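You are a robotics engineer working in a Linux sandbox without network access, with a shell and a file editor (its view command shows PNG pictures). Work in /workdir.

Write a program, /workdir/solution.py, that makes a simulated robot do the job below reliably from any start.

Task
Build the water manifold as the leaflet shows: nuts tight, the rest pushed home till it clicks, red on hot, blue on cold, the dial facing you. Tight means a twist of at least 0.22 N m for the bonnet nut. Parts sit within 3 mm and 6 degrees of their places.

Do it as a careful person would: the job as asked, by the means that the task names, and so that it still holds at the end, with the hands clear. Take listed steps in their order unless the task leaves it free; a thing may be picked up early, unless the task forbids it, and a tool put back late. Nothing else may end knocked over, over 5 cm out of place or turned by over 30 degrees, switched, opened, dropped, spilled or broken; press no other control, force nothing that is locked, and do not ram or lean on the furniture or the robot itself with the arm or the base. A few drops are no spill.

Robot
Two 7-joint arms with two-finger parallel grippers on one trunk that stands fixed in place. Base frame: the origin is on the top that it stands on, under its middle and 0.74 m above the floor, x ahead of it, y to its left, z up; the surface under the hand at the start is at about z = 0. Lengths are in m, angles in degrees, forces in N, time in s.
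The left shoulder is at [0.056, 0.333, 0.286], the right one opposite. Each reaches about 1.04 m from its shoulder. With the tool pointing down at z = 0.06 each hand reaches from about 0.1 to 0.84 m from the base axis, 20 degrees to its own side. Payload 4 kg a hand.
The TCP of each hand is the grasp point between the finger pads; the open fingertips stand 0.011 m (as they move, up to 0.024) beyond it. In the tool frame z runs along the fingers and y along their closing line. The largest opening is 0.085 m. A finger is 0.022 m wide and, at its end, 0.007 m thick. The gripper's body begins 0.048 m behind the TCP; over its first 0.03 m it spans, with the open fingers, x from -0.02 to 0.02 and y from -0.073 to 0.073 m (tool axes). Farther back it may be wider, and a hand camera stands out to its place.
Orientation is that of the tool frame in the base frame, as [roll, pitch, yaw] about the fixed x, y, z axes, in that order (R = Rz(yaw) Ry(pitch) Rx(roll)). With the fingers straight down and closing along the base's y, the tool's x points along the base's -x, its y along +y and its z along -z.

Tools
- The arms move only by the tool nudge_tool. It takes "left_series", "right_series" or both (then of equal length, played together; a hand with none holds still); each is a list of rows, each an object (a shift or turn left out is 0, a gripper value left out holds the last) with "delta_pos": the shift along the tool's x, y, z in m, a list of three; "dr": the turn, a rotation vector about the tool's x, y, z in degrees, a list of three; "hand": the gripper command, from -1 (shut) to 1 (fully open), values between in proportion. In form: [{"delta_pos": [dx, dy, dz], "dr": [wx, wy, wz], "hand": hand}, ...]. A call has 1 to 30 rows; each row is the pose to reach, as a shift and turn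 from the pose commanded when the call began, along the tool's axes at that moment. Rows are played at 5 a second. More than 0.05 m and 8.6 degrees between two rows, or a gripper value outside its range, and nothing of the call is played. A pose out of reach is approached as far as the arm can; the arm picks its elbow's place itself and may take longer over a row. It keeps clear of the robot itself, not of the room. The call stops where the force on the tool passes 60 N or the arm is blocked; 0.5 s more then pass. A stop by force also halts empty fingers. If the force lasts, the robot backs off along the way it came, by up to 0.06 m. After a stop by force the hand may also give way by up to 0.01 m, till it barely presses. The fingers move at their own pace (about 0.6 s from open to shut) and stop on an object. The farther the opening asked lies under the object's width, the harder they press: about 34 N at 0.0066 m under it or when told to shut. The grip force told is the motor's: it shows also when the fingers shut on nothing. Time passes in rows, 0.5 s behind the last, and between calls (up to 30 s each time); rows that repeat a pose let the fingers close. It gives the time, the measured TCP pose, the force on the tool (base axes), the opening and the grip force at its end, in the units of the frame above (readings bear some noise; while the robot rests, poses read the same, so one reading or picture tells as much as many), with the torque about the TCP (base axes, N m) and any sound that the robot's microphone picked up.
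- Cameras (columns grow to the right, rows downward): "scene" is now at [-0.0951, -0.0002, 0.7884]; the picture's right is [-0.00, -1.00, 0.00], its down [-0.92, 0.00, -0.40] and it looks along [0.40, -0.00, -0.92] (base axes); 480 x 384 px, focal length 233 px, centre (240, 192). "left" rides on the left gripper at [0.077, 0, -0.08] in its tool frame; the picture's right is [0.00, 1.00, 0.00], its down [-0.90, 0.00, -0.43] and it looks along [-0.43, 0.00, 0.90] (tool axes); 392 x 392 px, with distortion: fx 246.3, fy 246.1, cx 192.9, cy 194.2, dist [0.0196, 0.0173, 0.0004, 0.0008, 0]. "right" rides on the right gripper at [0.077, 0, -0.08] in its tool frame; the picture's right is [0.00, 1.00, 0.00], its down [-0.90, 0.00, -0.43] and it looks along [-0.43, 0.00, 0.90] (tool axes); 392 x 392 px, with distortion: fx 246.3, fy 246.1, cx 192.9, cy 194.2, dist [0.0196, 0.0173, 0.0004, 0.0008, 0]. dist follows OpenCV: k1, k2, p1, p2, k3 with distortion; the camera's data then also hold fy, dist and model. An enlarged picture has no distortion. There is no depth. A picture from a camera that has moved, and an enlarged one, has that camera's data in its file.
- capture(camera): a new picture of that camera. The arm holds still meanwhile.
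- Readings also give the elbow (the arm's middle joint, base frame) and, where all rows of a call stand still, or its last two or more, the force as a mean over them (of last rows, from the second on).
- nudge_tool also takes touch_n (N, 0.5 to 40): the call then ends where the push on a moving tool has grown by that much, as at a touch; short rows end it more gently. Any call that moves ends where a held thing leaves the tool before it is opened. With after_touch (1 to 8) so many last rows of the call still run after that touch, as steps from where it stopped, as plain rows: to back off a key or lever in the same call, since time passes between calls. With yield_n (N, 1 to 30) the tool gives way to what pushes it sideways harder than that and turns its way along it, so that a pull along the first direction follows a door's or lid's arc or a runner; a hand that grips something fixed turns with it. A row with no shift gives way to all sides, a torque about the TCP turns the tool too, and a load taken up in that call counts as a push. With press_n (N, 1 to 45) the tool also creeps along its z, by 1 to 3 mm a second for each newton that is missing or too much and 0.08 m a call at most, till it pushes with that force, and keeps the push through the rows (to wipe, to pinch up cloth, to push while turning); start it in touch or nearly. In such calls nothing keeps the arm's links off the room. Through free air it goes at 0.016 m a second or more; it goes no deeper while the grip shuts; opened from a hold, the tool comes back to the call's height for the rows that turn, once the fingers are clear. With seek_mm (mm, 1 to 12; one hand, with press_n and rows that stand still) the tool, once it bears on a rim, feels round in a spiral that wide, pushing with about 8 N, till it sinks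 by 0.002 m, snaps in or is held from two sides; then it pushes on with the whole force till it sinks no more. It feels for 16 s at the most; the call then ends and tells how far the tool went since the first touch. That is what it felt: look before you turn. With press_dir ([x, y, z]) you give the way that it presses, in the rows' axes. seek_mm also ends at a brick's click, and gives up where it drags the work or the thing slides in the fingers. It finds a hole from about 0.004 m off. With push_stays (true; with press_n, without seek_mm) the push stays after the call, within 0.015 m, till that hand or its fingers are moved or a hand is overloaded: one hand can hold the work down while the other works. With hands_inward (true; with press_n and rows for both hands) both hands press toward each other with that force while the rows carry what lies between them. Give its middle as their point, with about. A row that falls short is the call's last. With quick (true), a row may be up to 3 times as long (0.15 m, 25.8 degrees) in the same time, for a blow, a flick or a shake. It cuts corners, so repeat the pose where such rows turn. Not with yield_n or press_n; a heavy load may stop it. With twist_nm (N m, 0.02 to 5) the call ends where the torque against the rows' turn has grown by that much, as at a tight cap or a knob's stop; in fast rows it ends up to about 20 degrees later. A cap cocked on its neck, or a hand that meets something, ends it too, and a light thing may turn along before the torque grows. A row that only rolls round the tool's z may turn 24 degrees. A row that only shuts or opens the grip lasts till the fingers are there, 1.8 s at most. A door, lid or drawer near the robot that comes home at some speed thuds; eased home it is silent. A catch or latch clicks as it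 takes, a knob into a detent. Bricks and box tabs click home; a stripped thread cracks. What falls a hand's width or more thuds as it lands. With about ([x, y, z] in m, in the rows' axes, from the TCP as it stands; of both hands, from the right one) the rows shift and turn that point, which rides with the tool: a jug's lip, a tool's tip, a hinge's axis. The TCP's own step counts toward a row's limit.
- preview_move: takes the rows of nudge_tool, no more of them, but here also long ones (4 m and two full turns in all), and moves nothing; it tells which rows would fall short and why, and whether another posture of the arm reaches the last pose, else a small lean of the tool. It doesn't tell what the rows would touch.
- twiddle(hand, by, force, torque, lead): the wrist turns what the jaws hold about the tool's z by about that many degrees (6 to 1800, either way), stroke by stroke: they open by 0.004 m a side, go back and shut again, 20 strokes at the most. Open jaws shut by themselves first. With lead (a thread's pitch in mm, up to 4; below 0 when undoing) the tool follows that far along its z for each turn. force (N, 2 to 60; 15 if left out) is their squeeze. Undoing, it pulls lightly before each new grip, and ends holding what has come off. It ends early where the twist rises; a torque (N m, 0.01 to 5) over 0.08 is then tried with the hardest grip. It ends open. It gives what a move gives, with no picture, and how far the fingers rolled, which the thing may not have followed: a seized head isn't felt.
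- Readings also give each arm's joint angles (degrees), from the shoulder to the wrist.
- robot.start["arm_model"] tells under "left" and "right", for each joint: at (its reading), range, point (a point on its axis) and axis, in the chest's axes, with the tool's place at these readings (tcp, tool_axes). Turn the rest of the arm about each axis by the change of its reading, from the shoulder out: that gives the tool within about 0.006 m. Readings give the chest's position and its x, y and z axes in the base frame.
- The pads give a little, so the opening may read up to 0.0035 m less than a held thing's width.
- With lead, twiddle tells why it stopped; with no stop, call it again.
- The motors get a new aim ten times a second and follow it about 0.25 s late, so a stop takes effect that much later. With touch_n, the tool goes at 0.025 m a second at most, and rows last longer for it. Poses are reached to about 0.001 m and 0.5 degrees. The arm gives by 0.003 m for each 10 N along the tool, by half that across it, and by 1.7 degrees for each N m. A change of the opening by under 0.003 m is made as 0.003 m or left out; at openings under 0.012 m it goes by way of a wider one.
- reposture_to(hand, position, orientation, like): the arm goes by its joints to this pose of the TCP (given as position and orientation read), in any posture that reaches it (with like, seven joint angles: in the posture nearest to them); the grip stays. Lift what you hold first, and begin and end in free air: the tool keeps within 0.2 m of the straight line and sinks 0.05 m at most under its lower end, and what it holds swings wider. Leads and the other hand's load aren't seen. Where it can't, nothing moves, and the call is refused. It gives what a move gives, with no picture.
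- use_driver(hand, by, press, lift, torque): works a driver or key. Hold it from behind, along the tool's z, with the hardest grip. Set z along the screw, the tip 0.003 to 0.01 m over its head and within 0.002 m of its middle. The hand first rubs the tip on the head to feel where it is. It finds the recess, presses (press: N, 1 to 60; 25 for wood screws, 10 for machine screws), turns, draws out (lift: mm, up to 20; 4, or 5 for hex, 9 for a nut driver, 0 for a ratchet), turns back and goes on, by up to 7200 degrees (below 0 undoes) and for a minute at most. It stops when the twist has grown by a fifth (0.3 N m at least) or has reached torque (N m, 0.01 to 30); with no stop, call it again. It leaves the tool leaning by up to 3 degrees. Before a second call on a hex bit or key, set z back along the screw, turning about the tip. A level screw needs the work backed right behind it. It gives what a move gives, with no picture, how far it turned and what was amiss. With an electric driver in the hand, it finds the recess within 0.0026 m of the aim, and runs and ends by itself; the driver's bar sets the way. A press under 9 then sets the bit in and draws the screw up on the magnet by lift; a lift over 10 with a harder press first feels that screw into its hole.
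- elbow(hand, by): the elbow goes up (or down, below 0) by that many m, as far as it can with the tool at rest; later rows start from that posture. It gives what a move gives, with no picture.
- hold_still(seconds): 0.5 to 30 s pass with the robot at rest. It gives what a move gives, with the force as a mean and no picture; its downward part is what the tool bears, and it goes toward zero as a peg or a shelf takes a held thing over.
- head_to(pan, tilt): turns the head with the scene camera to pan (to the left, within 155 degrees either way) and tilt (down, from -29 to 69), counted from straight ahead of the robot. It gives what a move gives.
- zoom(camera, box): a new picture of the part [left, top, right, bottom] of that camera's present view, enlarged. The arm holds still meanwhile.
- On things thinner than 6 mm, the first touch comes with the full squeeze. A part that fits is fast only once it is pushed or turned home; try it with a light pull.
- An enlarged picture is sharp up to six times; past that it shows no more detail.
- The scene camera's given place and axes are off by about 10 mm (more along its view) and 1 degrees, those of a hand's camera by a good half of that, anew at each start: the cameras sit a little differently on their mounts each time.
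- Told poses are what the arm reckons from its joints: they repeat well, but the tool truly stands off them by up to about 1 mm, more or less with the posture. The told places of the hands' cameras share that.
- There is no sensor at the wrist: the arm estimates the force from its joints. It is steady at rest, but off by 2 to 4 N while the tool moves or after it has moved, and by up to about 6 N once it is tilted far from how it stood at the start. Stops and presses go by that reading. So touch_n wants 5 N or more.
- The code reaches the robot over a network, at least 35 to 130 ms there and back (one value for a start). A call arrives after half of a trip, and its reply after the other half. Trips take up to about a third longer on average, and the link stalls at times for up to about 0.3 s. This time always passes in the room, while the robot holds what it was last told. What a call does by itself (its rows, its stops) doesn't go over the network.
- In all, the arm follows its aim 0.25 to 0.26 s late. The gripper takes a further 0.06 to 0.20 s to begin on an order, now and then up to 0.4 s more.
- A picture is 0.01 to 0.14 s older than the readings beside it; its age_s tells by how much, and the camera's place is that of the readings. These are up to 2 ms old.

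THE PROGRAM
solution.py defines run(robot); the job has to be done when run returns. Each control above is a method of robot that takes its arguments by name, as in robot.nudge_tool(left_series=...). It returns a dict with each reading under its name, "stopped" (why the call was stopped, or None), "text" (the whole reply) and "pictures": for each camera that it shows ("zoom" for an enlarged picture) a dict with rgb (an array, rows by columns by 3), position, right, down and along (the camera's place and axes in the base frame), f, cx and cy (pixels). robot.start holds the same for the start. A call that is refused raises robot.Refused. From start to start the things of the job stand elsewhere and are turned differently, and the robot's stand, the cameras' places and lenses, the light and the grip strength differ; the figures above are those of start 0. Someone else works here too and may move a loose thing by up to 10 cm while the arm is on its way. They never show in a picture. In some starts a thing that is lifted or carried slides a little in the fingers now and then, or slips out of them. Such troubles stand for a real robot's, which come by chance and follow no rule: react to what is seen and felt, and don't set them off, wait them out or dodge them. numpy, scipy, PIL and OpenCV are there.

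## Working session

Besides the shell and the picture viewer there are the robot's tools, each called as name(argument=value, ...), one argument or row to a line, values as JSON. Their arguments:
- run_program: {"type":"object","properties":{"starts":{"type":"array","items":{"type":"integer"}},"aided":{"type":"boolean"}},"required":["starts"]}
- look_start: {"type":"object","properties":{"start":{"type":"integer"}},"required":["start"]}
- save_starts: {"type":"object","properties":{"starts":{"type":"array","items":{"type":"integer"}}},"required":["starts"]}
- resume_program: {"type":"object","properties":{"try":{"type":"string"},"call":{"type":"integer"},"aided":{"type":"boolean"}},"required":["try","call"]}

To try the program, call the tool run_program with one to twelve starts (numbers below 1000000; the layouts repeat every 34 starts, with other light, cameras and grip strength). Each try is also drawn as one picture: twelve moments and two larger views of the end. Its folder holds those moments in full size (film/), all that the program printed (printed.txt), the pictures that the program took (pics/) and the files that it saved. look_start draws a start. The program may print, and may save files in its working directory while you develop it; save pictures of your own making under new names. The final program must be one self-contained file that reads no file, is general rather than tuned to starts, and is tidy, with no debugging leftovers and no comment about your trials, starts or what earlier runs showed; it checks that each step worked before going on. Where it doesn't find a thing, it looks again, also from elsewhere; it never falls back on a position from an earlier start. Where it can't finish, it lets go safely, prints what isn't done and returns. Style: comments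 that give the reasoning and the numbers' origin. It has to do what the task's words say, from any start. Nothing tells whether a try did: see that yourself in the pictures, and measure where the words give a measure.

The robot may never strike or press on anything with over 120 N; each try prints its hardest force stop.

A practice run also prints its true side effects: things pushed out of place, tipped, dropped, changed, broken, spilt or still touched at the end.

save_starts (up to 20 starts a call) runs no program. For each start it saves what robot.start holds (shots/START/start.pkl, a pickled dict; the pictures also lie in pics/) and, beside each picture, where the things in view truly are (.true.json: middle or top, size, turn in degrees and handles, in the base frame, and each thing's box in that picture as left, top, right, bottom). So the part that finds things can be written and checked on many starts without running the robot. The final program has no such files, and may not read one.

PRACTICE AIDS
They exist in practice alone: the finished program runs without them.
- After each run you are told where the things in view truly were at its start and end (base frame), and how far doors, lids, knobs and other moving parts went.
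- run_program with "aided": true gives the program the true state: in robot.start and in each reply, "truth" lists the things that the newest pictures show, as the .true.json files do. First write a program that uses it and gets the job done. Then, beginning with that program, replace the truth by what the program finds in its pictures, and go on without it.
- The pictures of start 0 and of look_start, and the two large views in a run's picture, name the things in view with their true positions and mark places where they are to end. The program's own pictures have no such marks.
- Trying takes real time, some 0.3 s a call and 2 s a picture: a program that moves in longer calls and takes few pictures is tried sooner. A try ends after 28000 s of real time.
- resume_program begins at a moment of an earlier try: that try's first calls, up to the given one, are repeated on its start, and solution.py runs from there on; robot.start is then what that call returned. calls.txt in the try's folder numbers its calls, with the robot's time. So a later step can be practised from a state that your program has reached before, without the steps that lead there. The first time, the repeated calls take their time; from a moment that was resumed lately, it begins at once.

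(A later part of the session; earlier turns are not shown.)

```bash
cd /workdir && cat src/4_robot.py src/5_room.py
```

```text
# ------------------------------------------------------------------------------------------------
# The robot: its shape, its postures and its moves.
# ------------------------------------------------------------------------------------------------

UPPER_ARM, FOREARM, HAND = 0.4208, 0.3143, 0.3095  # shoulder to elbow to wrist to TCP (arm_model)
WIDEST = 0.085
DOWN = np.diag([-1.0, 1.0, -1.0, 1.0])             # fingers down, camera on the robot's side
SWIVELS = np.arange(-60, 61, 15)                   # elbow places tried, from straight up


def fingertip(gap):
    """How far the fingertips stand beyond the TCP. They swing on 57.5 mm links."""
    return math.sqrt(0.0575 ** 2 - (gap / 2 - 0.0055) ** 2) - 0.033


def finger_solids(gap):
    """The gripper in the tool frame, as measured in pictures taken by the other hand."""
    g, tip = gap / 2 / MM, fingertip(gap) / MM
    solids = [box((-20, 20), (-74, 74), (-80, -48))]
    for s in (1, -1):
        solids += [box((-11, 11), (s * g, s * (g + 7)), (tip - 6, tip)),
                   box((-11, 11), (s * g, s * (g + 13)), (tip - 40, tip - 6)),
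                   box((-15, 15), (s * g, s * (g + 31)), (tip - 56, tip - 38)),
                   box((-19.5, 19.5), (s * g, s * min(74, g + 52)), (-50, min(-30, tip - 54)))]
    return solids


WRIST_SOLIDS = [box((-38, 38), (-70, 70), (-102, -80)), box((-55, -30), (-25, 25), (-121, -85)),
                box((40, 98), (-21, 21), (-117, -83)), box((20, 80), (-48, 48), (-168, -138)),
                rod((0, 0, -102), (0, 0, -345), 47)]


@functools.lru_cache(None)
def hand_cloud(gap_mm):
    """Points all over the hand, and the room that each is to keep: the farther from the fingertips,
    the less sure its place, and the wider apart the points."""
    gap, points = gap_mm * MM, []
    for pose, half, is_round in finger_solids(gap) + WRIST_SOLIDS:
        spacing = 0.007 + 0.11 * (fingertip(gap) - pose[2, 3])
        if is_round:
            points += [circle(pose, half[0] / MM, z / MM, 10)[0] for z in np.linspace(-half[2], half[2], 7)]
        else:
            grid = np.array(list(itertools.product(*(np.linspace(-h, h, 2 + int(2 * h / spacing)) for h in half))))
            points.append(apply(pose, grid[np.isclose(abs(grid), half).any(1)]))
    points = np.vstack(points)
    return points, np.minimum(0.07 * (fingertip(gap) - points[:, 2]), 0.012)


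def spin(axis, degrees):
    """Rotation matrices about the y (1) or z (2) axis, for an array of angles."""
    i, j = (axis + 1) % 3, (axis + 2) % 3
    matrices = np.zeros((*np.shape(degrees), 3, 3))
    matrices[..., axis, axis] = 1
    matrices[..., i, i] = matrices[..., j, j] = np.cos(np.radians(degrees))
    matrices[..., j, i] = np.sin(np.radians(degrees))
    matrices[..., i, j] = -matrices[..., j, i]
    return matrices


def ball_joint(angles):
    return spin(2, angles[..., 0]) @ spin(1, angles[..., 1]) @ spin(2, angles[..., 2])


def ball_angles(m):
    """The z, y, z angles of rotation matrices, with the middle one positive."""
    return np.degrees(np.stack([np.arctan2(m[..., 1, 2], m[..., 0, 2]), np.arccos(np.clip(m[..., 2, 2], -1, 1)),
                                np.arctan2(m[..., 2, 1], -m[..., 2, 0])], -1))


def wrapped(degrees):
    return (degrees + 180) % 360 - 180


def camera_pose(picture):
    axes = Rotation.from_matrix(np.stack([picture["right"], picture["down"], picture["along"]], 1))
    return frame(axes.as_matrix(), picture["position"])


class Link:
    """The robot's controls, with its latest readings and a count of the clicks heard."""

    def __init__(self, robot):
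        self.robot, self.readings, self.clicks = robot, dict(robot.start), 0

    def call(self, control, **arguments):
        try:
            reply = getattr(self.robot, control)(**arguments)
        except self.robot.Refused as refusal:
            raise Setback(f"{control} was refused: {refusal}") from refusal
        self.readings.update(reply)
        self.clicks += any(row.startswith("heard") and ("snap" in row or "click" in row)
                           for row in reply["text"].splitlines())
        return reply


class Camera:
    """A camera with the correction of its told pose, and the bench's pose in the base frame."""

    def __init__(self, link, name):
        self.link, self.name = link, name
        self.bench, self.correction = np.eye(4), np.eye(4)
        self.lens = link.readings["pictures"][name]
        self.cast = colour_cast(self.lens["rgb"])

    def snapshot(self, pixel, factor, blockers):
        """A picture enlarged by a factor round a pixel."""
        size = np.array(self.lens["rgb"].shape[1::-1])
        half = size / 2 / factor
        middle = np.clip(pixel, half, size - half)
        reply = self.link.call("zoom", camera=self.name, box=[*map(float, middle - half), *map(float, middle + half)])
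        picture = reply["pictures"]["zoom"]
        view = View(picture, inverse(self.bench) @ camera_pose(picture) @ self.correction, self.cast, blockers)
        view.told = camera_pose(picture)
        return view

    def aim(self, camera, point, width, blockers):
        """A picture that is `width` m wide at a point, taken from the camera's present pose."""
        local = apply(inverse(camera), point)
        pixel = np.array([self.lens["cx"], self.lens["cy"]]) + self.lens["f"] * local[:2] / max(local[2], 0.01)
        factor = self.lens["rgb"].shape[1] / self.lens["f"] * local[2] / width
        return self.snapshot(pixel, np.clip(factor, 1, 6), blockers)


class Arm(Camera):
    """One arm with its hand and hand camera. Each arm has a bench pose of its own, which takes up
    the error of its own reckoning."""

    def __init__(self, link, side):
        super().__init__(link, side)
        model = link.readings["arm_model"][side]
        self.low, self.high = np.array(model["range"]).T
        self.shoulder = np.array(link.readings["chest position"]) + model["point"][0] * np.array([1, 1, 0])
        # The way each joint counts, against a chain of turns about z, y, z, y, z, y, z.
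        self.signs = np.array([-1, 1, 1, 1, 1, 1, 1] if side == "left" else [1, 1, -1, 1, -1, 1, -1])
        self.told_mount = inverse(self.pose) @ camera_pose(self.lens)

    def reading(self, name):
        return np.array(self.link.readings[f"{self.name}_{name}"])

    @property
    def pose(self):
        turned = Rotation.from_euler("xyz", self.reading("orientation"), degrees=True).as_matrix()
        return inverse(self.bench) @ frame(turned, self.reading("position"))

    @property
    def joints(self):
        return self.reading("joint angles")

    @property
    def gap(self):
        return float(np.clip(self.reading("finger_gap"), 0, WIDEST))

    @property
    def force(self):
        return self.reading("force") @ self.bench[:3, :3]

    @property
    def mount(self):
        return self.told_mount @ self.correction

    def forward(self, joints):
        """Elbows, wrists and tool poses of postures. Side offsets of 6 mm in the links are left out."""
        angles, base = joints * self.signs, inverse(self.bench)
        upper = base[:3, :3] @ ball_joint(angles[..., :3])
        fore = upper @ spin(1, angles[..., 3])
        elbows = apply(base, self.shoulder) + UPPER_ARM * upper[..., 2]
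        wrists = elbows + FOREARM * fore[..., 2]
        tools = np.zeros((*joints.shape[:-1], 4, 4))
        tools[..., :3, :3] = fore @ ball_joint(angles[..., 4:]) * (-1, -1, 1)
        tools[..., :3, 3], tools[..., 3, 3] = wrists + HAND * tools[..., :3, 2], 1
        return elbows, wrists, tools

    def postures(self, tools):
        """For each tool pose and each swivel of the elbow: the joints, and how many degrees the
        nearest of them is from its limit (below 0: out of reach)."""
        tools = (self.bench @ tools)[:, None]
        span = tools[..., :3, 3] - HAND * tools[..., :3, 2] - self.shoulder
        length, way = norm(span)[..., None], unit(span)
        along = (length ** 2 + UPPER_ARM ** 2 - FOREARM ** 2) / (2 * length)
        up = unit(Z - way * way[..., 2:])
        swivel = np.radians(SWIVELS)[:, None]
        aside = np.cos(swivel) * up + np.sin(swivel) * np.cross(way, up)
        elbow = along * way + np.sqrt(np.maximum(UPPER_ARM ** 2 - along ** 2, 1e-6)) * aside
        upper, fore = unit(elbow), unit(span - elbow)
        cosine = (upper * fore).sum(-1)
        bend, inward = np.degrees(np.arccos(np.clip(cosine, -1, 1))), unit(fore - cosine[..., None] * upper)
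        axes = np.stack([inward, np.cross(upper, inward), upper], -1)
        first = ball_angles(axes)
        # An upper arm that leans back is a negative second joint, not half a turn of its neighbours.
        first = np.where(abs(first[..., 2:]) > 90, wrapped(first * (1, -1, 1) + (180, 0, 180)), first)
        last = ball_angles(np.swapaxes(axes @ spin(1, bend), -1, -2) @ tools[..., :3, :3] * (-1, -1, 1))
        joints = np.concatenate([first, bend[..., None], last], -1) * self.signs
        # A nearly straight elbow is as bad as a limit: it leaves no reach for the last corrections.
        margins = np.minimum(np.minimum(joints - self.low, self.high - joints).min(-1), 0.5 * (bend - 18))
        return joints, np.where(abs(along[..., 0]) < UPPER_ARM, margins, -90)

    def link_cloud(self, joints):
        """Points along the upper arm and forearm, with the arm's radius at each."""
        elbows, wrists, _ = self.forward(joints)
        shoulder = apply(inverse(self.bench), self.shoulder)
        points = ([shoulder + (elbows - shoulder) * s for s in (0.4, 0.55, 0.7, 0.85, 1)]
                  + [elbows + (wrists - elbows) * s for s in (0.2, 0.4, 0.6, 0.8, 1)])
        return np.stack(points, -2), np.array([55, 55, 60, 68, 72, 62, 52, 50, 52, 58]) * MM

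    def base_solids(self):
        foot = inverse(self.bench) @ shift(self.shoulder * (1, 1, 0))
        return moved(foot, [rod((0, 0, -5), (0, 0, 240), 49), rod((0, 0, 225), (0, 0, 340), 70),
                            box((-60, 0), (-25, 25), (-5, 100))])

    def moving_solids(self):
        elbow, wrist = apply(inverse(self.bench), self.reading("elbow")), apply(self.pose, -Z * HAND)
        shoulder = apply(inverse(self.bench), self.shoulder)
        return ([rod(shoulder / MM, (elbow + unit(elbow - shoulder) * 0.05) / MM, 68), rod(elbow / MM, wrist / MM, 58)]
                + moved(self.pose, finger_solids(self.gap) + WRIST_SOLIDS))

    def picture(self, point, width, blockers=()):
        return self.aim(self.pose @ self.mount, point, width,
                        [*blockers, *moved(self.pose, finger_solids(self.gap))])

    def play(self, poses, gap=None, **options):
        """Plays tool poses as rows. Rows count from the commanded pose, which in free air is the
        measured one. Returns whether all were played."""
        start = self.pose
        rows = [{"delta_pos": (inverse(start) @ pose)[:3, 3].tolist(), "dr": rotation_between(start, pose).tolist()}
                for pose in poses]
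        if gap is not None:
            rows = [{**row, "hand": float(np.clip(2 * gap / WIDEST - 1, -1, 1))} for row in rows]
        return not self.link.call("nudge_tool", **{f"{self.name}_series": rows}, **options)["stopped"]

    def slide(self, goal, stride=0.02, **options):
        """A straight move in rows of a given length, with two more rows in which to settle."""
        start = self.pose
        count = math.ceil(max(norm(goal[:3, 3] - start[:3, 3]) / stride, norm(rotation_between(start, goal)) / 7, 1))
        if count > 28:
            return self.slide(between(start, goal, 0.5), stride, **options) and self.slide(goal, stride, **options)
        return self.play([between(start, goal, min(1, k / count)) for k in range(1, count + 3)], **options)

    def set_gap(self, gap):
        self.play([self.pose] * 2, gap)

    def misses(self, goal):
        """How far the tool is from a pose; a degree counts as a millimetre."""
        return norm(goal[:3, 3] - self.pose[:3, 3]) + norm(rotation_between(self.pose, goal)) * MM

    def swing(self, goal, joints):
        """A move by the joints, which unlike rows leaves no doubt where the elbow ends."""
        target = self.bench @ goal
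        reply = self.link.call("reposture_to", hand=self.name, position=target[:3, 3].tolist(), like=joints.tolist(),
                               orientation=Rotation.from_matrix(target[:3, :3]).as_euler("xyz", degrees=True).tolist())
        if reply["stopped"]:
            raise Setback(f"the {self.name} arm was stopped: {reply['stopped']}")


# ------------------------------------------------------------------------------------------------
# The room: what is known to be where, and how an arm gets about in it.
# ------------------------------------------------------------------------------------------------

PARKED = np.array([0, -12, 0, 35, 0, 35, 0])  # nearly upright: out of the head camera's view
NO_LOAD = np.zeros((0, 3))
TRAVEL_ROOM = 0.015
TRAVEL_HEIGHT = CARTRIDGE_HEIGHT + 0.008      # passes over a part that was moved unseen


class Room:
    def __init__(self, robot):
        self.link = Link(robot)
        self.head = Camera(self.link, "scene")
        self.arms = [Arm(self.link, side) for side in ("left", "right")]
        self.loose, self.fitted, self.leaflet = [], [], []

    def other(self, arm):
        return self.arms[arm is self.arms[0]]

    def mast(self):
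        """The head's mast: a foot, a bar that pans with the head, and a pole that leans back."""
        panned = inverse(self.arms[0].bench) @ turn(Z, self.link.readings["head pan, tilt"][0])
        return moved(panned, [rod((0, 0, -5), (0, 0, 90), 52), box((-60, 95), (-28, 28), (70, 120)),
                              rod((25, 0, 110), (-38, 0, 450), 30), rod((-38, 0, 450), (-100, 0, 790), 30),
                              rod((-100, 0, 740), (-100, 0, 860), 80)])

    def robot_solids(self, but=None):
        """The robot, but for the moving links of one arm."""
        return self.mast() + [solid for arm in self.arms
                              for solid in arm.base_solids() + ([] if arm is but else arm.moving_solids())]

    def part_solids(self, but=None):
        return [solid for part in self.loose + self.fitted if part is not but for solid in part.solids]

    def obstacles(self, arm, but=None):
        """All that a hand must keep off. An idle arm counts as parked, since it is parked first."""
        idle = self.other(arm)
        return (FIXTURES + self.leaflet + WALLS + self.part_solids(but) + self.mast() + arm.base_solids()
                + idle.base_solids() + self.parked_solids(idle))

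    def parked_solids(self, arm):
        elbow = arm.forward(PARKED)[0]
        return [rod(apply(inverse(arm.bench), arm.shoulder) / MM, elbow / MM + Z * 50, 68)]

    def hand_room(self, tools, gap, solids, load=NO_LOAD):
        """For each tool pose, how much more room than it needs the hand has, with what it holds."""
        points, needed = hand_cloud(round(gap / MM))
        points, needed = np.vstack([points, load]), np.append(needed, np.zeros(len(load)))
        placed = apply(tools, points)
        return (np.where(placed[..., 2] < needed, -1, distance(solids, placed, 0.035)) - needed).min(-1)

    def arm_room(self, arm, joints):
        """For each posture, how far the links are from the room and the hand is from the upper arm."""
        idle = self.other(arm)
        points, radii = arm.link_cloud(joints)
        solids = self.leaflet + WALLS + BENCH + self.mast() + idle.base_solids() + self.parked_solids(idle)
        hand = apply(arm.forward(joints)[2].reshape(-1, 4, 4), np.array([(0, 0, 0), (0.07, 0, -0.1), (0, 0, -0.15)]))
        own = norm(hand.reshape(*joints.shape[:-1], 3, 1, 3) - points[..., None, :5, :]).min((-1, -2)) - 0.125
        return np.minimum((distance(solids, points, 0.13) - radii).min(-1), own)

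    def best_postures(self, arm, *stages):
        """For stacks of tool poses that are passed one after the other by short straight moves:
        the best joints for the first of them, and a cost (infinite where it can't be done)."""
        cost, first = abs(SWIVELS) / 120, None
        for tools in stages:
            joints, margins = arm.postures(tools)
            first = joints if first is None else first
            room = self.arm_room(arm, joints)
            cost = cost + (np.maximum(20 - margins, 0) / 10 + np.maximum(0.04 - room, 0) * 50
                           + np.maximum(20 - joints[..., 5], 0) / 10) / len(stages)  # a straight wrist is singular
            cost[(margins < 4) | (room < 0.008) | (abs(joints - first).max(-1) > 75)] = np.inf
        best = np.arange(len(cost)), cost.argmin(1)
        return first[best], cost[best]

    def stretch(self, arm, a, b):
        """Joints and tool poses at small steps of a move by the joints between two (pose, joints)."""
        shares = np.linspace(0, 1, 3 + int(abs((b[1] - a[1]) * (1, 1, 0.6, 1, 0.6, 0.6, 0.25)).max() / 1.5))[:, None]
        joints = a[1] + shares * (b[1] - a[1])
        tools = arm.forward(joints)[2]
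        tools[:, :3, 3] += (1 - shares) * (a[0] - tools[0])[:3, 3] + shares * (b[0] - tools[-1])[:3, 3]
        return joints, tools

    def routes(self, arm, start, end):
        """Lists of waypoints to try. The lowest come first, so that a part that slips falls little."""
        def raised(pose, joints, level):
            if pose[2, 3] > level - 0.005:
                return []
            pose = shift(Z * (level - pose[2, 3])) @ pose
            options, margins = arm.postures(pose[None])
            change = np.where(margins[0] > 3, abs(options[0] - joints).max(1), np.inf)
            return [(pose, options[0, change.argmin()])] if change.min() < 70 else []

        lower = min(start[0][2, 3], end[0][2, 3])
        for rise in (0, 0.03, 0.06, 0.09, 0.13, 0.18, 0.25):
            yield [start, *raised(*start, lower + rise), *raised(*end, lower + rise), end]
        chance = np.random.default_rng(0)
        for k in range(80):
            level = lower + chance.choice((0, 0.05, 0.1, 0.2))
            first, last = [start, *raised(*start, level)], [*raised(*end, level), end]
            via = (first[-1][1] + last[0][1]) / 2 + chance.normal(0, 10 + k / 2, 7) - (0, 10, 0, 10, 0, 0, 0)
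            via = np.clip(via, arm.low + 15, arm.high - 15)
            yield [*first, (arm.forward(via)[2], via), *last]

    def travel(self, arm, goal, joints, load=NO_LOAD):
        """Takes the tool to a pose in free air, by a route that is checked against the room."""
        if arm.misses(goal) < 0.002 and abs(arm.joints - joints).max() < 30:
            return
        solids = self.obstacles(arm)
        for route in self.routes(arm, (arm.pose, arm.joints), (goal, joints)):
            stretches = [self.stretch(arm, a, b) for a, b in zip(route, route[1:])]
            postures, tools = map(np.concatenate, zip(*stretches))
            room = np.minimum(self.hand_room(tools, arm.gap, solids, load), self.arm_room(arm, postures))
            height = apply(tools, np.vstack([hand_cloud(round(arm.gap / MM))[0], load]))[..., 2].min(1)
            # The two ends are given: near them the route need only be as good as it is there.
            from_ends = norm(tools[:, :3, 3] - tools[[0, -1], None, :3, 3])
            if all((have >= np.minimum((have[[0, -1], None] - 0.002 + slope * from_ends).min(0), wanted)).all()
                   for have, wanted, slope in ((room, TRAVEL_ROOM, 0.1), (height, TRAVEL_HEIGHT, 0.5))):
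                break
        else:
            raise Setback(f"no free route for the {arm.name} arm")
        for (postures, tools), (last, _) in zip(stretches, route[1:]):
            tools[-1] = last
            # In hops of at most 60 degrees, which leave the robot no cause to go another way.
            hops = math.ceil(max(abs(postures[-1] - postures[0])[:6].max() / 60, 1))
            for k in np.linspace(0, len(tools) - 1, hops + 1).astype(int)[1:]:
                arm.swing(tools[k], postures[k])
        if arm.misses(goal) > 0.008:
            raise Setback(f"the {arm.name} arm did not get where it was sent")

    def park(self, arm):
        if arm.pose[2, 3] < 1.0:
            joints = PARKED + (0, 0, 0, 0, 0, 0, 90 * np.sign(arm.joints[6]))
            self.travel(arm, arm.forward(joints)[2], joints)

    def go(self, arm, goal, joints, load=NO_LOAD):
        self.park(self.other(arm))
        self.travel(arm, goal, joints, load)

    def viewpoints(self, arm, point, reach, angles):
        """Tool poses, from (yaw, tilt) pairs, that have a point mid-picture at a given distance,
        with their joints and costs."""
        behind = shift(-apply(arm.mount, Z * reach))
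        tools = np.array([shift(point) @ turn(Z, yaw) @ turn(Y, tilt) @ DOWN @ behind for yaw, tilt in angles])
        joints, cost = self.best_postures(arm, tools)
        cost[self.hand_room(tools, WIDEST, self.obstacles(arm)) < 0.02] = np.inf
        return tools, joints, cost
```

```bash
cd /workdir && cat src/6_sight.py src/7_planner.py
```

```text
# ------------------------------------------------------------------------------------------------
# Sight: calibrating the cameras on the manifold, and keeping track of the loose parts.
# ------------------------------------------------------------------------------------------------

def levelled(pose):
    return shift((*pose[:2, 3], 0)) @ turn(Z, math.degrees(math.atan2(pose[1, 0], pose[0, 0])))


def reconcile(fits, bench):
    """The bench's pose and the correction of a hand camera's mount that make several views agree.
    Each fit is (view, the bench's pose as its camera sees it, the point looked at)."""
    # The bench is level and at z = 0 but for the arm's own error, and a mount is off by about 6 mm
    # and 0.6 degrees. Single views scatter by 0.4 mm and 0.12 degrees.
    doubts = np.array([0.03, 0.03, 0.0006, 0.1, 0.1, 3, 0.007, 0.007, 0.007, 0.6, 0.6, 0.6])

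    def poses(amounts):
        return bench @ small_move((amounts * doubts)[:6]), small_move((amounts * doubts)[6:])

    def misfit(amounts):
        place, correction = poses(amounts)
        errors = [(inverse(view.told @ correction @ seen) @ place, point) for view, seen, point in fits]
        return np.concatenate([amounts] + [np.append((apply(error, point) - point) / (0.4 * MM),
                                                     rotation_between(np.eye(4), error) / 0.12)
                                           for error, point in errors])

    return poses(least_squares(misfit, least_squares(misfit, np.zeros(12)).x, loss="soft_l1", f_scale=2).x)


class Sight:
    def __init__(self, room):
        self.room, self.refuted, self.chance = room, [], np.random.default_rng(0)
        # A grid over the bench, with how likely a missing part is to be at each point.
        self.grid = np.array([(x, y, 12) for x in range(BENCH_X[0] + 30, BENCH_X[1], 25)
                              for y in range(BENCH_Y[0] + 25, BENCH_Y[1], 25)]) * MM
        self.odds = np.ones(len(self.grid))

    def head_picture(self, point, width):
        head = self.room.head
        # The mast's top holds the camera, so it is no blocker.
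        blockers = [s for s in self.room.robot_solids() if distance([s], self.head_pose[:3, 3], 0.2) > 0.15]
        return head.aim(self.head_pose, point, width, blockers)

    def hand_picture(self, arm, point, width):
        return arm.picture(point, width, self.room.robot_solids(but=arm))

    def find_bench(self):
        """Finds the manifold with the head camera, turning the head if it doesn't show."""
        room, head = self.room, self.room.head
        guesses = np.array(list(itertools.product(np.arange(0.1, 0.7, 0.014), np.arange(-0.4, 0.4, 0.014),
                                                  np.arange(-90, 91, 5))))
        for head_angles in (None, (0, 60), (30, 60), (-30, 60)):
            if head_angles:
                room.link.call("head_to", pan=head_angles[0], tilt=head_angles[1])
            head.bench = np.eye(4)
            whole = head.snapshot(np.zeros(2), 1, [])
            score, bench = match_bench_colours(whole, guesses, (0.014, 0.014, 4))
            if score > 0.55:  # the manifold scores 0.7 or more, anything else under 0.45
                for camera in (head, *room.arms):
                    camera.bench = bench
                self.head_told = whole.told
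                return
        raise Setback("the manifold is not to be seen")

    @property
    def head_pose(self):
        return inverse(self.room.head.bench) @ self.head_told

    def calibrate_head(self):
        """Fits the bench in the head camera's own terms, which takes up that camera's error."""
        for width in (1.0, 0.8, 1.2):
            view = self.head_picture(np.zeros(3), width)
            pose, quality, _ = fit_edges([view], BENCH_MODEL, np.eye(4), freedoms((X, Y, Z), (X, Y, Z), 0.008, 0.8))
            if quality > 0.5:
                self.room.head.bench = self.room.head.bench @ pose
                return
        raise Setback("the head camera could not be calibrated on the manifold")

    def find_leaflet(self):
        for width in (0.9, 1.3):
            contrast, pose = match_leaflet(self.head_picture(np.array([0.15, 0, 0.05]), width))
            if contrast > 0.15:  # it gives 0.3 to 0.45
                self.room.leaflet = moved(pose, LEAFLET)
                return
        raise Setback("the leaflet, which the hands must keep clear of, is not to be seen")

    def calibrate_hand(self, arm):
        """Views the manifold from several sides. Its pose and the error of the camera's mount are
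        what makes the views agree: the mount's error turns with the hand, and the bench does not."""
        room, side, fits = self.room, 1 if arm.name == "left" else -1, []
        arm.bench = levelled(room.head.bench)
        wishes = [(0.08, 0, 0), (-0.08, 0, -25), (0, 70, 0), (0.08, 170, 15), (0.1, -90, 0), (0, 45, -20), (0.05, -45, 15)]
        for y, yaw, tilt in wishes:
            if len(fits) == 5:
                break
            point = np.array([-0.02, y * side, 0.04])
            angles = np.array(list(itertools.product(range(-45, 46, 15), (-20, -10, 0, 10, 20))))
            tools, joints, cost = room.viewpoints(arm, point, 0.27, angles + (yaw * side, tilt))
            cost += abs(angles).sum(1) / 30
            if np.isinf(cost.min()):
                continue
            try:
                room.go(arm, tools[cost.argmin()], joints[cost.argmin()])
            except Setback as setback:
                print(f"A view of the manifold is left out: {setback}.")
                continue
            view = self.hand_picture(arm, point, 0.36)
            _, rough = match_bench_colours(view, np.zeros((1, 3)), (0.015, 0.015, 1.5))
            pose, quality, _ = max((fit_edges([view], BENCH_MODEL, guess, freedoms((X, Y, Z), (X, Y, Z), 0.007, 0.7),
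                                              passes=(1, 0.5, 0.2)) for guess in (np.eye(4), rough)), key=lambda fit: fit[1])
            if quality > 0.6:
                fits.append((view, inverse(view.camera) @ pose, point))
                if len(fits) == 1:
                    arm.bench = levelled(arm.bench @ pose)
        if len(fits) < 3:
            raise Setback(f"the {arm.name} camera could not be calibrated on the manifold")
        arm.bench, arm.correction = reconcile(fits, arm.bench)

    def calibrate(self):
        self.find_bench()
        self.find_leaflet()
        for arm in self.room.arms:
            self.room.park(arm)
        self.calibrate_head()
        self.find_leaflet()
        for arm in self.room.arms:
            self.calibrate_hand(arm)

    def missing(self):
        known = [part.kind for part in self.room.loose + self.room.fitted]
        return [kind for kind in KINDS.values() if known.count(kind) < kind.count]

    def suspect(self, point):
        """A part was lost at this point. Moved by someone or dropped, it is likely within 0.15 m."""
        self.odds = np.maximum(self.odds, 0.02 + np.exp(-(norm((self.grid - point)[:, :2]) / 0.15) ** 2))

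    def recheck(self, view, part):
        """Refits a known part that a view shows, and forgets it if it isn't there."""
        room, pixel = self.room, view.pixel_size(part.centre)
        if not in_plain_view(view, part.kind, part.pose):
            return
        others = room.leaflet + room.part_solids(but=part)
        views = [view] + [part.view] * (part.rest == LEANING and part.view is not None)
        fit = settle(views, part, 3 * MM, others)
        if fit and fit.score < 0.65 and part.rest != LEANING and part.view and pixel < 0.8 * MM:
            propped = settle([view, part.view], Part(part.kind, part.pose), 3 * MM, others)
            fit = propped if propped and propped.score > max(fit.score, FOUND) else fit
        if fit is None:
            return
        if fit.score < STILL_THERE:
            room.loose.remove(part)
            self.refuted.append(Part(part.kind, part.pose, view=view))
            self.suspect(part.centre)
        elif pixel < 1.2 * part.pixel or norm(fit.centre - part.centre) > 4 * MM:
            part.pose, part.rest, part.score, part.view = fit.pose, fit.rest, fit.score, view

    def update(self, view, thorough=False):
        """Brings what is known of the loose parts up to date with a view."""
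        room = self.room
        for part in list(room.loose):
            self.recheck(view, part)
        for part in find_parts(view, room.loose + room.fitted, room.leaflet, self.missing(), thorough):
            rivals = [old for old in room.loose if part.overlaps(old.solids) or old.overlaps(part.solids)]
            refuted = any(old.kind is part.kind and norm(old.centre - part.centre) < 0.008
                          and old.pixel < 0.8 * part.pixel and part.score < 0.75 for old in self.refuted)
            if not refuted and all(old.score < part.score for old in rivals):
                room.loose = [old for old in room.loose if old not in rivals] + [part]
        for kind in KINDS.values():  # of too many, the worst fit was a stain or another part's end
            same = sorted((part for part in room.loose if part.kind is kind), key=lambda part: part.score)
            if len(same) + sum(part.kind is kind for part in room.fitted) > kind.count and same[0].score < 0.68:
                room.loose.remove(same[0])

    def mark_seen(self, view, share_left):
        seen = view.frames(self.grid, 0.04 / view.pixel_size(view.at_height(view.size / 2, 0)))
        self.odds[seen & view.shows(self.grid, FIXTURES + self.room.leaflet + self.room.part_solids())] *= share_left

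    def survey(self):
        """With the arms out of its way, the head camera looks the bench over in six pieces."""
        for arm in self.room.arms:
            self.room.park(arm)
        points = [np.array([x, y, 0]) for x in (-0.21, 0.12) for y in (-0.37, 0, 0.37)]
        for point in sorted(points, key=lambda point: -self.odds[norm(self.grid - point) < 0.2].sum()):
            if self.missing():
                view = self.head_picture(point, 0.52)
                self.update(view)
                self.mark_seen(view, 0.1)

    def look_closer(self):
        """Takes a hand camera to where a missing part is likeliest to be."""
        room = self.room
        solids = FIXTURES + room.leaflet + room.part_solids()
        self.odds[distance(solids + room.mast() + [s for arm in room.arms for s in arm.base_solids()], self.grid) < 0.004] = 0
        nearness = np.exp(-(norm(self.grid[:, None] - self.grid) / 0.07) ** 2)
        spot = (nearness @ self.odds).argmax()
        near, choices = nearness[spot] > 0.1, []
        weights = (self.odds * nearness[spot])[near]
        for arm in room.arms:
            tools, joints, cost = room.viewpoints(arm, self.grid[spot], 0.27, itertools.product(range(0, 360, 30), (-40, -15, 10)))
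            for k in np.flatnonzero(np.isfinite(cost)):
                eye = (tools[k] @ arm.mount)[:3, 3]
                blocked = hidden(solids + room.robot_solids(but=arm), eye, self.grid[near]) @ weights / weights.sum()
                choices.append((cost[k] + 10 * blocked + self.chance.random() * 2, arm, tools[k], joints[k]))
        self.odds[near] *= 0.6  # also if there is no way to look there
        if choices:
            _, arm, tool, joints = min(choices, key=lambda choice: choice[0])
            room.go(arm, tool, joints)
            view = self.hand_picture(arm, self.grid[spot], 0.34)
            self.update(view, thorough=True)
            self.mark_seen(view, 0.15)

    def take_stock(self):
        """Looks until every part is accounted for: one that isn't could be in the fingers' way."""
        if self.missing():
            self.survey()
        for _ in range(30):
            if not self.missing():
                break
            try:
                self.look_closer()
            except Setback as setback:
                print(f"A view of the bench is left out: {setback}.")

    def local_shift(self, view, blockers):
        """How far the manifold seems from its place in a close view: the arm's error in this posture."""
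        pose, quality, _ = fit_edges([view], BENCH_MODEL, np.eye(4), freedoms((X, Y), (), 0.001) + freedoms([Z], (), 0.0003),
                                     blockers, passes=(1,))
        return pose[:3, 3] if quality > 0.55 and norm(pose[:3, 3]) < 0.003 else np.zeros(3)


# ------------------------------------------------------------------------------------------------
# Planning: a grasp, an arm and its postures such that a part can be both taken and put in.
# ------------------------------------------------------------------------------------------------

# For each family: the least z on the part that the fingers may reach, and its grips as (z, width).
GRIPS = {"cartridge": (26, ((36, 14), (42, 14))), "nut": (-99, ((7.5, 38),)), "wheel": (-99, ((8, 39.5),)),
         "stub": (30, ((52, 16), (60, 16))), "arrester": (22, ((54, 26), (40, 26), (70, 26))),
         "gauge": (25, ((62, 49.6), (62, 22)))}
APPROACH = 0.07   # the hand stops this far short of a grasp to look, and draws back as far to let go
LIFT = 0.07
STANDOFF = 0.012  # a held part stops this far short of its entry, to be looked at
RELEASE = 0.009   # the jaws open by this much to let go

Grasp = collections.namedtuple("Grasp", "tool width cost")
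Placing = collections.namedtuple("Placing", "cost goal joints")
Plan = collections.namedtuple("Plan", "cost arm part hold width joints placing")  # hold: the part in the tool frame


def tilt_of(tools):
    """How far tools lean from pointing straight down."""
    return np.degrees(np.arccos(np.clip(-tools[..., 2, 2], -1, 1)))


def closing_lines(part, width):
    """The directions in which the jaws can close on a part: across one of its cylinders, or on the
    two faces of the gauge. Only those within 20 degrees of level are of use on the bench."""
    axis = part.pose[:3, 2 if part.kind.round else 0]
    if not part.kind.round and width < 30 * MM:
        lines = np.array([axis, -axis])
    else:
        level = unit(np.cross(axis, Z + X * 1e-3))
        lines = Rotation.from_rotvec(np.outer(range(0, 360, 15), axis), degrees=True).apply(level)
    return lines[abs(lines[:, 2]) < (0.35 if part.rest != LEANING else 0.6)]


def grasps(part):
    """All tool poses in which the pads get a sound hold, as deep as the bench and the part allow."""
    floor, grips = GRIPS[part.kind.family]
    level = part.level if part.level > 0.012 else 0  # the fingers fit between a cradle's rails
    for z, width in np.array(grips) * MM:
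        point = apply(part.pose, Z * z)
        for closing in closing_lines(part, width):
            down = unit(closing * closing[2] - Z)
            for tilt in range(-60, 61, 15):
                axes = np.column_stack([np.cross(closing, down), closing, down]) @ spin(1, tilt)
                # A leaning pad reaches lowest with a corner, which is brought near the part's middle.
                aside, depth = -5 * MM * axes[2, 0], 12 * MM
                for normal, height in ((Z, point[2] - level - 2.5 * MM), (part.pose[:3, 2], z - floor * MM)):
                    nx, ny, nz = normal @ axes
                    spare = height - 11 * MM * abs(nx) - aside * nx - (width / 2 + 10 * MM) * abs(ny)
                    depth = min(depth, spare / max(-nz, 1e-3))
                bite = depth + 6 * MM * abs(axes[2, 0])
                if bite > 2.5 * MM:
                    tool = frame(axes, point) @ shift((-aside, 0, depth - fingertip(width)))
                    yield Grasp(tool, width, (tilt_of(tool) / 45) ** 2 + max(0, 1 - bite / (7 * MM)) + 2 * abs(closing[2]))


def crowding(room):
    """The cost of having little room: nothing from 6 mm on, and infinite under 0.5 mm."""
    return np.where(room < 0.5 * MM, np.inf, np.maximum(1 - room / (6 * MM), 0) * 2)


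class Planner:
    def __init__(self, room):
        self.room = room
        self.failures = []  # (arm, tool pose) of grasps that did not work

    def opening(self, solids, tool, width):
        """The cost of the best opening with which to go down to a grasp and lift it, and that opening."""
        down = np.array([tool @ shift(-Z * APPROACH * share) for share in (0, 0.15, 0.35, 0.65, 1)])
        up = np.array([shift(Z * LIFT * share) @ tool for share in (0, 0.2, 0.5, 1)])
        closed = self.room.hand_room(up, width, solids).min()
        best = np.inf, 0
        for margin, cost in ((8, 0), (5, 0.3), (2.5, 1)):  # mm a side; a close look is good to about 1
            gap = width + 2 * margin * MM
            if closed > 0 and cost < best[0]:
                best = min(best, (cost + crowding(min(closed, self.room.hand_room(down, gap, solids).min())), gap))
        return best

    def placing(self, arm, part, hold, width, goals, rise, out, useful=lambda goal: True):
        """The best of several poses in which to leave a held part, coming to it from `rise` m along
        `out`. The joints are those at the start of that way."""
        room, tools = self.room, goals @ inverse(hold)
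        order = np.argsort(tilt_of(tools), kind="stable")[:min(400, (tilt_of(tools) < 100).sum())]
        if not len(order):
            return None
        goals, tools = goals[order], tools[order]
        stages = [shift(out * rise) @ tools, tools, tools @ shift(-Z * APPROACH)]
        joints, cost = room.best_postures(arm, *stages)
        cost += (tilt_of(tools) / 45) ** 2
        order = np.argsort(cost)[:min(60, np.isfinite(cost).sum())]
        if not len(order):
            return None
        passed = np.array([*stages, shift(out * rise / 2) @ tools, tools @ shift(-Z * APPROACH / 3)])[:, order]
        spare = room.hand_room(passed.reshape(-1, 4, 4), width + RELEASE, room.obstacles(arm, but=part))
        cost[order] += crowding(spare.reshape(len(passed), -1).min(0))
        for k in order[np.argsort(cost[order])]:
            if np.isfinite(cost[k]) and useful(goals[k]):
                return Placing(cost[k], goals[k], joints[k])
        return None

    def search(self, part, place, enough=0.0, but=None):
        """The cheapest plan to take a part and to leave it as `place(arm, hold, width)` finds best.
        The search ends early at a cost of `enough`. `but` is a part to be thought away."""
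        room, options, best, placings = self.room, list(grasps(part)), None, {}
        tools = np.array([grasp.tool for grasp in options]).reshape(-1, 4, 4)
        ranked = []
        for arm in room.arms if options else ():
            joints, cost = room.best_postures(arm, tools @ shift(-Z * APPROACH), tools, shift(Z * LIFT) @ tools)
            cost += [grasp.cost for grasp in options]
            for failed_arm, failed in self.failures:
                alike = (norm(tools[:, :3, 3] - failed[:3, 3]) < 0.02) & (norm(tools[:, :3, :3] - failed[:3, :3]).max(1) < 0.4)
                cost[alike & (arm is failed_arm)] += 2
            ranked += [(cost[k], arm, options[k], joints[k]) for k in np.flatnonzero(np.isfinite(cost))]
        solids = {arm: room.obstacles(arm, but=but or part) for arm in room.arms}
        for cost, arm, grasp, joints in sorted(ranked, key=lambda option: option[0]):
            if best and best.cost < max(cost + 0.2, enough):
                break
            hold = inverse(grasp.tool) @ part.pose
            # Grasps that differ only by a turn about a round part's axis can be placed alike.
            key = arm, *np.rint(hold[:3, 2 if part.kind.round else 0:] * 40).flat, *np.rint(hold[:3, 3] / 0.002)
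            if key in placings and (not placings[key] or best and cost + placings[key].cost > best.cost):
                continue
            cost += self.opening(solids[arm], grasp.tool, grasp.width)[0]
            if cost < (best.cost if best else np.inf):
                if key not in placings:
                    placings[key] = place(arm, hold, grasp.width)
                if placings[key] and (not best or cost + placings[key].cost < best.cost):
                    best = Plan(cost + placings[key].cost, arm, part, hold, grasp.width, joints, placings[key])
        return best

    def into_slot(self, arm, part, hold, width, slot):
        return self.placing(arm, part, hold, width, slot.poses, slot.entry + STANDOFF, slot.out)

    def direct(self, part, slot, enough=0.0, but=None):
        """A plan that takes a part straight to its slot."""
        if part.kind.family == "stub" and part.pose[:3, 2] @ slot.out < 0:  # its ends are alike
            part.pose = part.pose @ about(part.kind.centre, turn(X, 180))
        return self.search(part, lambda arm, hold, width: self.into_slot(arm, but or part, hold, width, slot), enough, but)

    def free_spots(self, part, near):
        """A few places on the bench, well apart, with room for a part and the fingers round it."""
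        spots = np.array([(x, y, 0.012) for x in np.arange(-0.26, 0.25, 0.02) for y in np.arange(-0.5, 0.51, 0.02)])
        solids = [solid for arm in self.room.arms for solid in self.room.obstacles(arm, but=part)]
        spots = spots[distance(solids, spots, 0.1) > part.kind.radius + 0.02]
        spots = spots[np.argsort(norm(spots - near) - 2 * distance(solids, spots, 0.1))]
        chosen = []
        while len(spots) and len(chosen) < 5:
            chosen.append(spots[0] * (1, 1, 0))
            spots = spots[norm(spots - spots[0]) > 0.1]
        return chosen

    def onto_bench(self, arm, part, hold, width, spots, useful=lambda goal: True):
        """The best way to put a held part down, in any rest that is neither tall nor upside down."""
        kind, goals = part.kind, []
        for rest, resting in kind.rests.items():
            if rest != "inverted" and resting[2, 3] + kind.centre @ resting[2, :3] < 0.03:
                rolls = range(0, 360 if kind.round and has_heading(kind, resting) else 1, 5)
                poses = np.array([resting @ turn(Z, roll) for roll in rolls])
                jaws = abs((poses @ inverse(hold))[:, 2, 1])  # they are to be level
                goals += [shift(spot) @ turn(Z, yaw) @ pose for pose in poses[jaws < min(jaws.min() + 0.02, 0.5)]
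                          for spot in spots for yaw in range(0, 360, 30)]
        return self.placing(arm, part, hold, width, np.array(goals).reshape(-1, 4, 4), LIFT, Z, useful)

    def by_way_of_bench(self, part, slot):
        """A plan that puts a part down where, and so that, it can then go straight to its slot."""
        spots, verdicts = self.free_spots(part, (part.centre + slot.pose[:3, 3]) / 2), {}

        def useful(goal):
            there = resting_part(part.kind, goal)
            heading = goal[:2, 2] + goal[:2, 0] * (not part.kind.round)
            key = there.rest, *np.rint(there.centre / 0.01), *np.rint(heading * 10)
            if key not in verdicts and len(verdicts) < 30:
                verdicts[key] = bool(self.direct(there, slot, enough=np.inf, but=part))
            return verdicts.get(key, False)

        return self.search(part, lambda arm, hold, width: self.onto_bench(arm, part, hold, width, spots, useful), enough=5)

    def out_of_the_way(self, part):
        """A plan that takes away a neighbour which crowds a part."""
        gaps = {other: distance(part.solids, apply(other.pose, other.kind.hull)).min()
                for other in self.room.loose if other is not part}
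        for other in sorted((other for other in gaps if gaps[other] < 0.04), key=gaps.get):
            spots = [spot for spot in self.free_spots(other, other.centre) if norm(spot - part.centre) > 0.12]
            plan = self.search(other, lambda arm, hold, width: self.onto_bench(arm, other, hold, width, spots), enough=5)
            if plan:
                return plan
        return None

    def next_move(self, slots):
        """A plan for one of the open slots of a step, and that slot (None if the plan only prepares)."""
        pairs = []
        for kind in dict.fromkeys(slot.kind for slot in slots):
            parts = sorted((part for part in self.room.loose if part.kind is kind), key=lambda part: -part.centre[1])
            # Parts and slots are paired in their order along the bench, so that none has far to go.
            pairs += [(abs(i - j), part, slot) for i, part in enumerate(parts)
                      for j, slot in enumerate(slot for slot in slots if slot.kind is kind)]
        pairs = [pair[1:] for pair in sorted(pairs, key=lambda pair: pair[0])]
        best = None, None
        for part, slot in pairs:
            plan = self.direct(part, slot)
            if plan and (not best[0] or plan.cost < best[0].cost):
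                best = plan, slot
            if plan and plan.cost < 5:
                break
        if best[0]:
            return best
        for prepare in (self.by_way_of_bench, lambda part, _: self.out_of_the_way(part)):
            for part, slot in dict(reversed(pairs)).items():
                if plan := prepare(part, slot):
                    return plan, None
        raise Setback(f"no way was found to fetch {slots[0]}")

    def from_above(self, tools, gap, but):
        """The best arm and the best of several upright tool poses for work on a fitted part."""
        room, choices = self.room, []
        for arm in room.arms:
            joints, cost = room.best_postures(arm, shift(Z * APPROACH) @ tools, tools)
            cost += crowding(room.hand_room(tools, gap, room.obstacles(arm, but)))
            cost += abs(joints - arm.joints).max(1) / 100
            choices.append((cost.min(), arm, tools[cost.argmin()], joints[cost.argmin()]))
        cost, *choice = min(choices, key=lambda choice: choice[0])
        if np.isinf(cost):
            raise Setback(f"no hand gets at the {but.kind.name} from above")
        return choice
```

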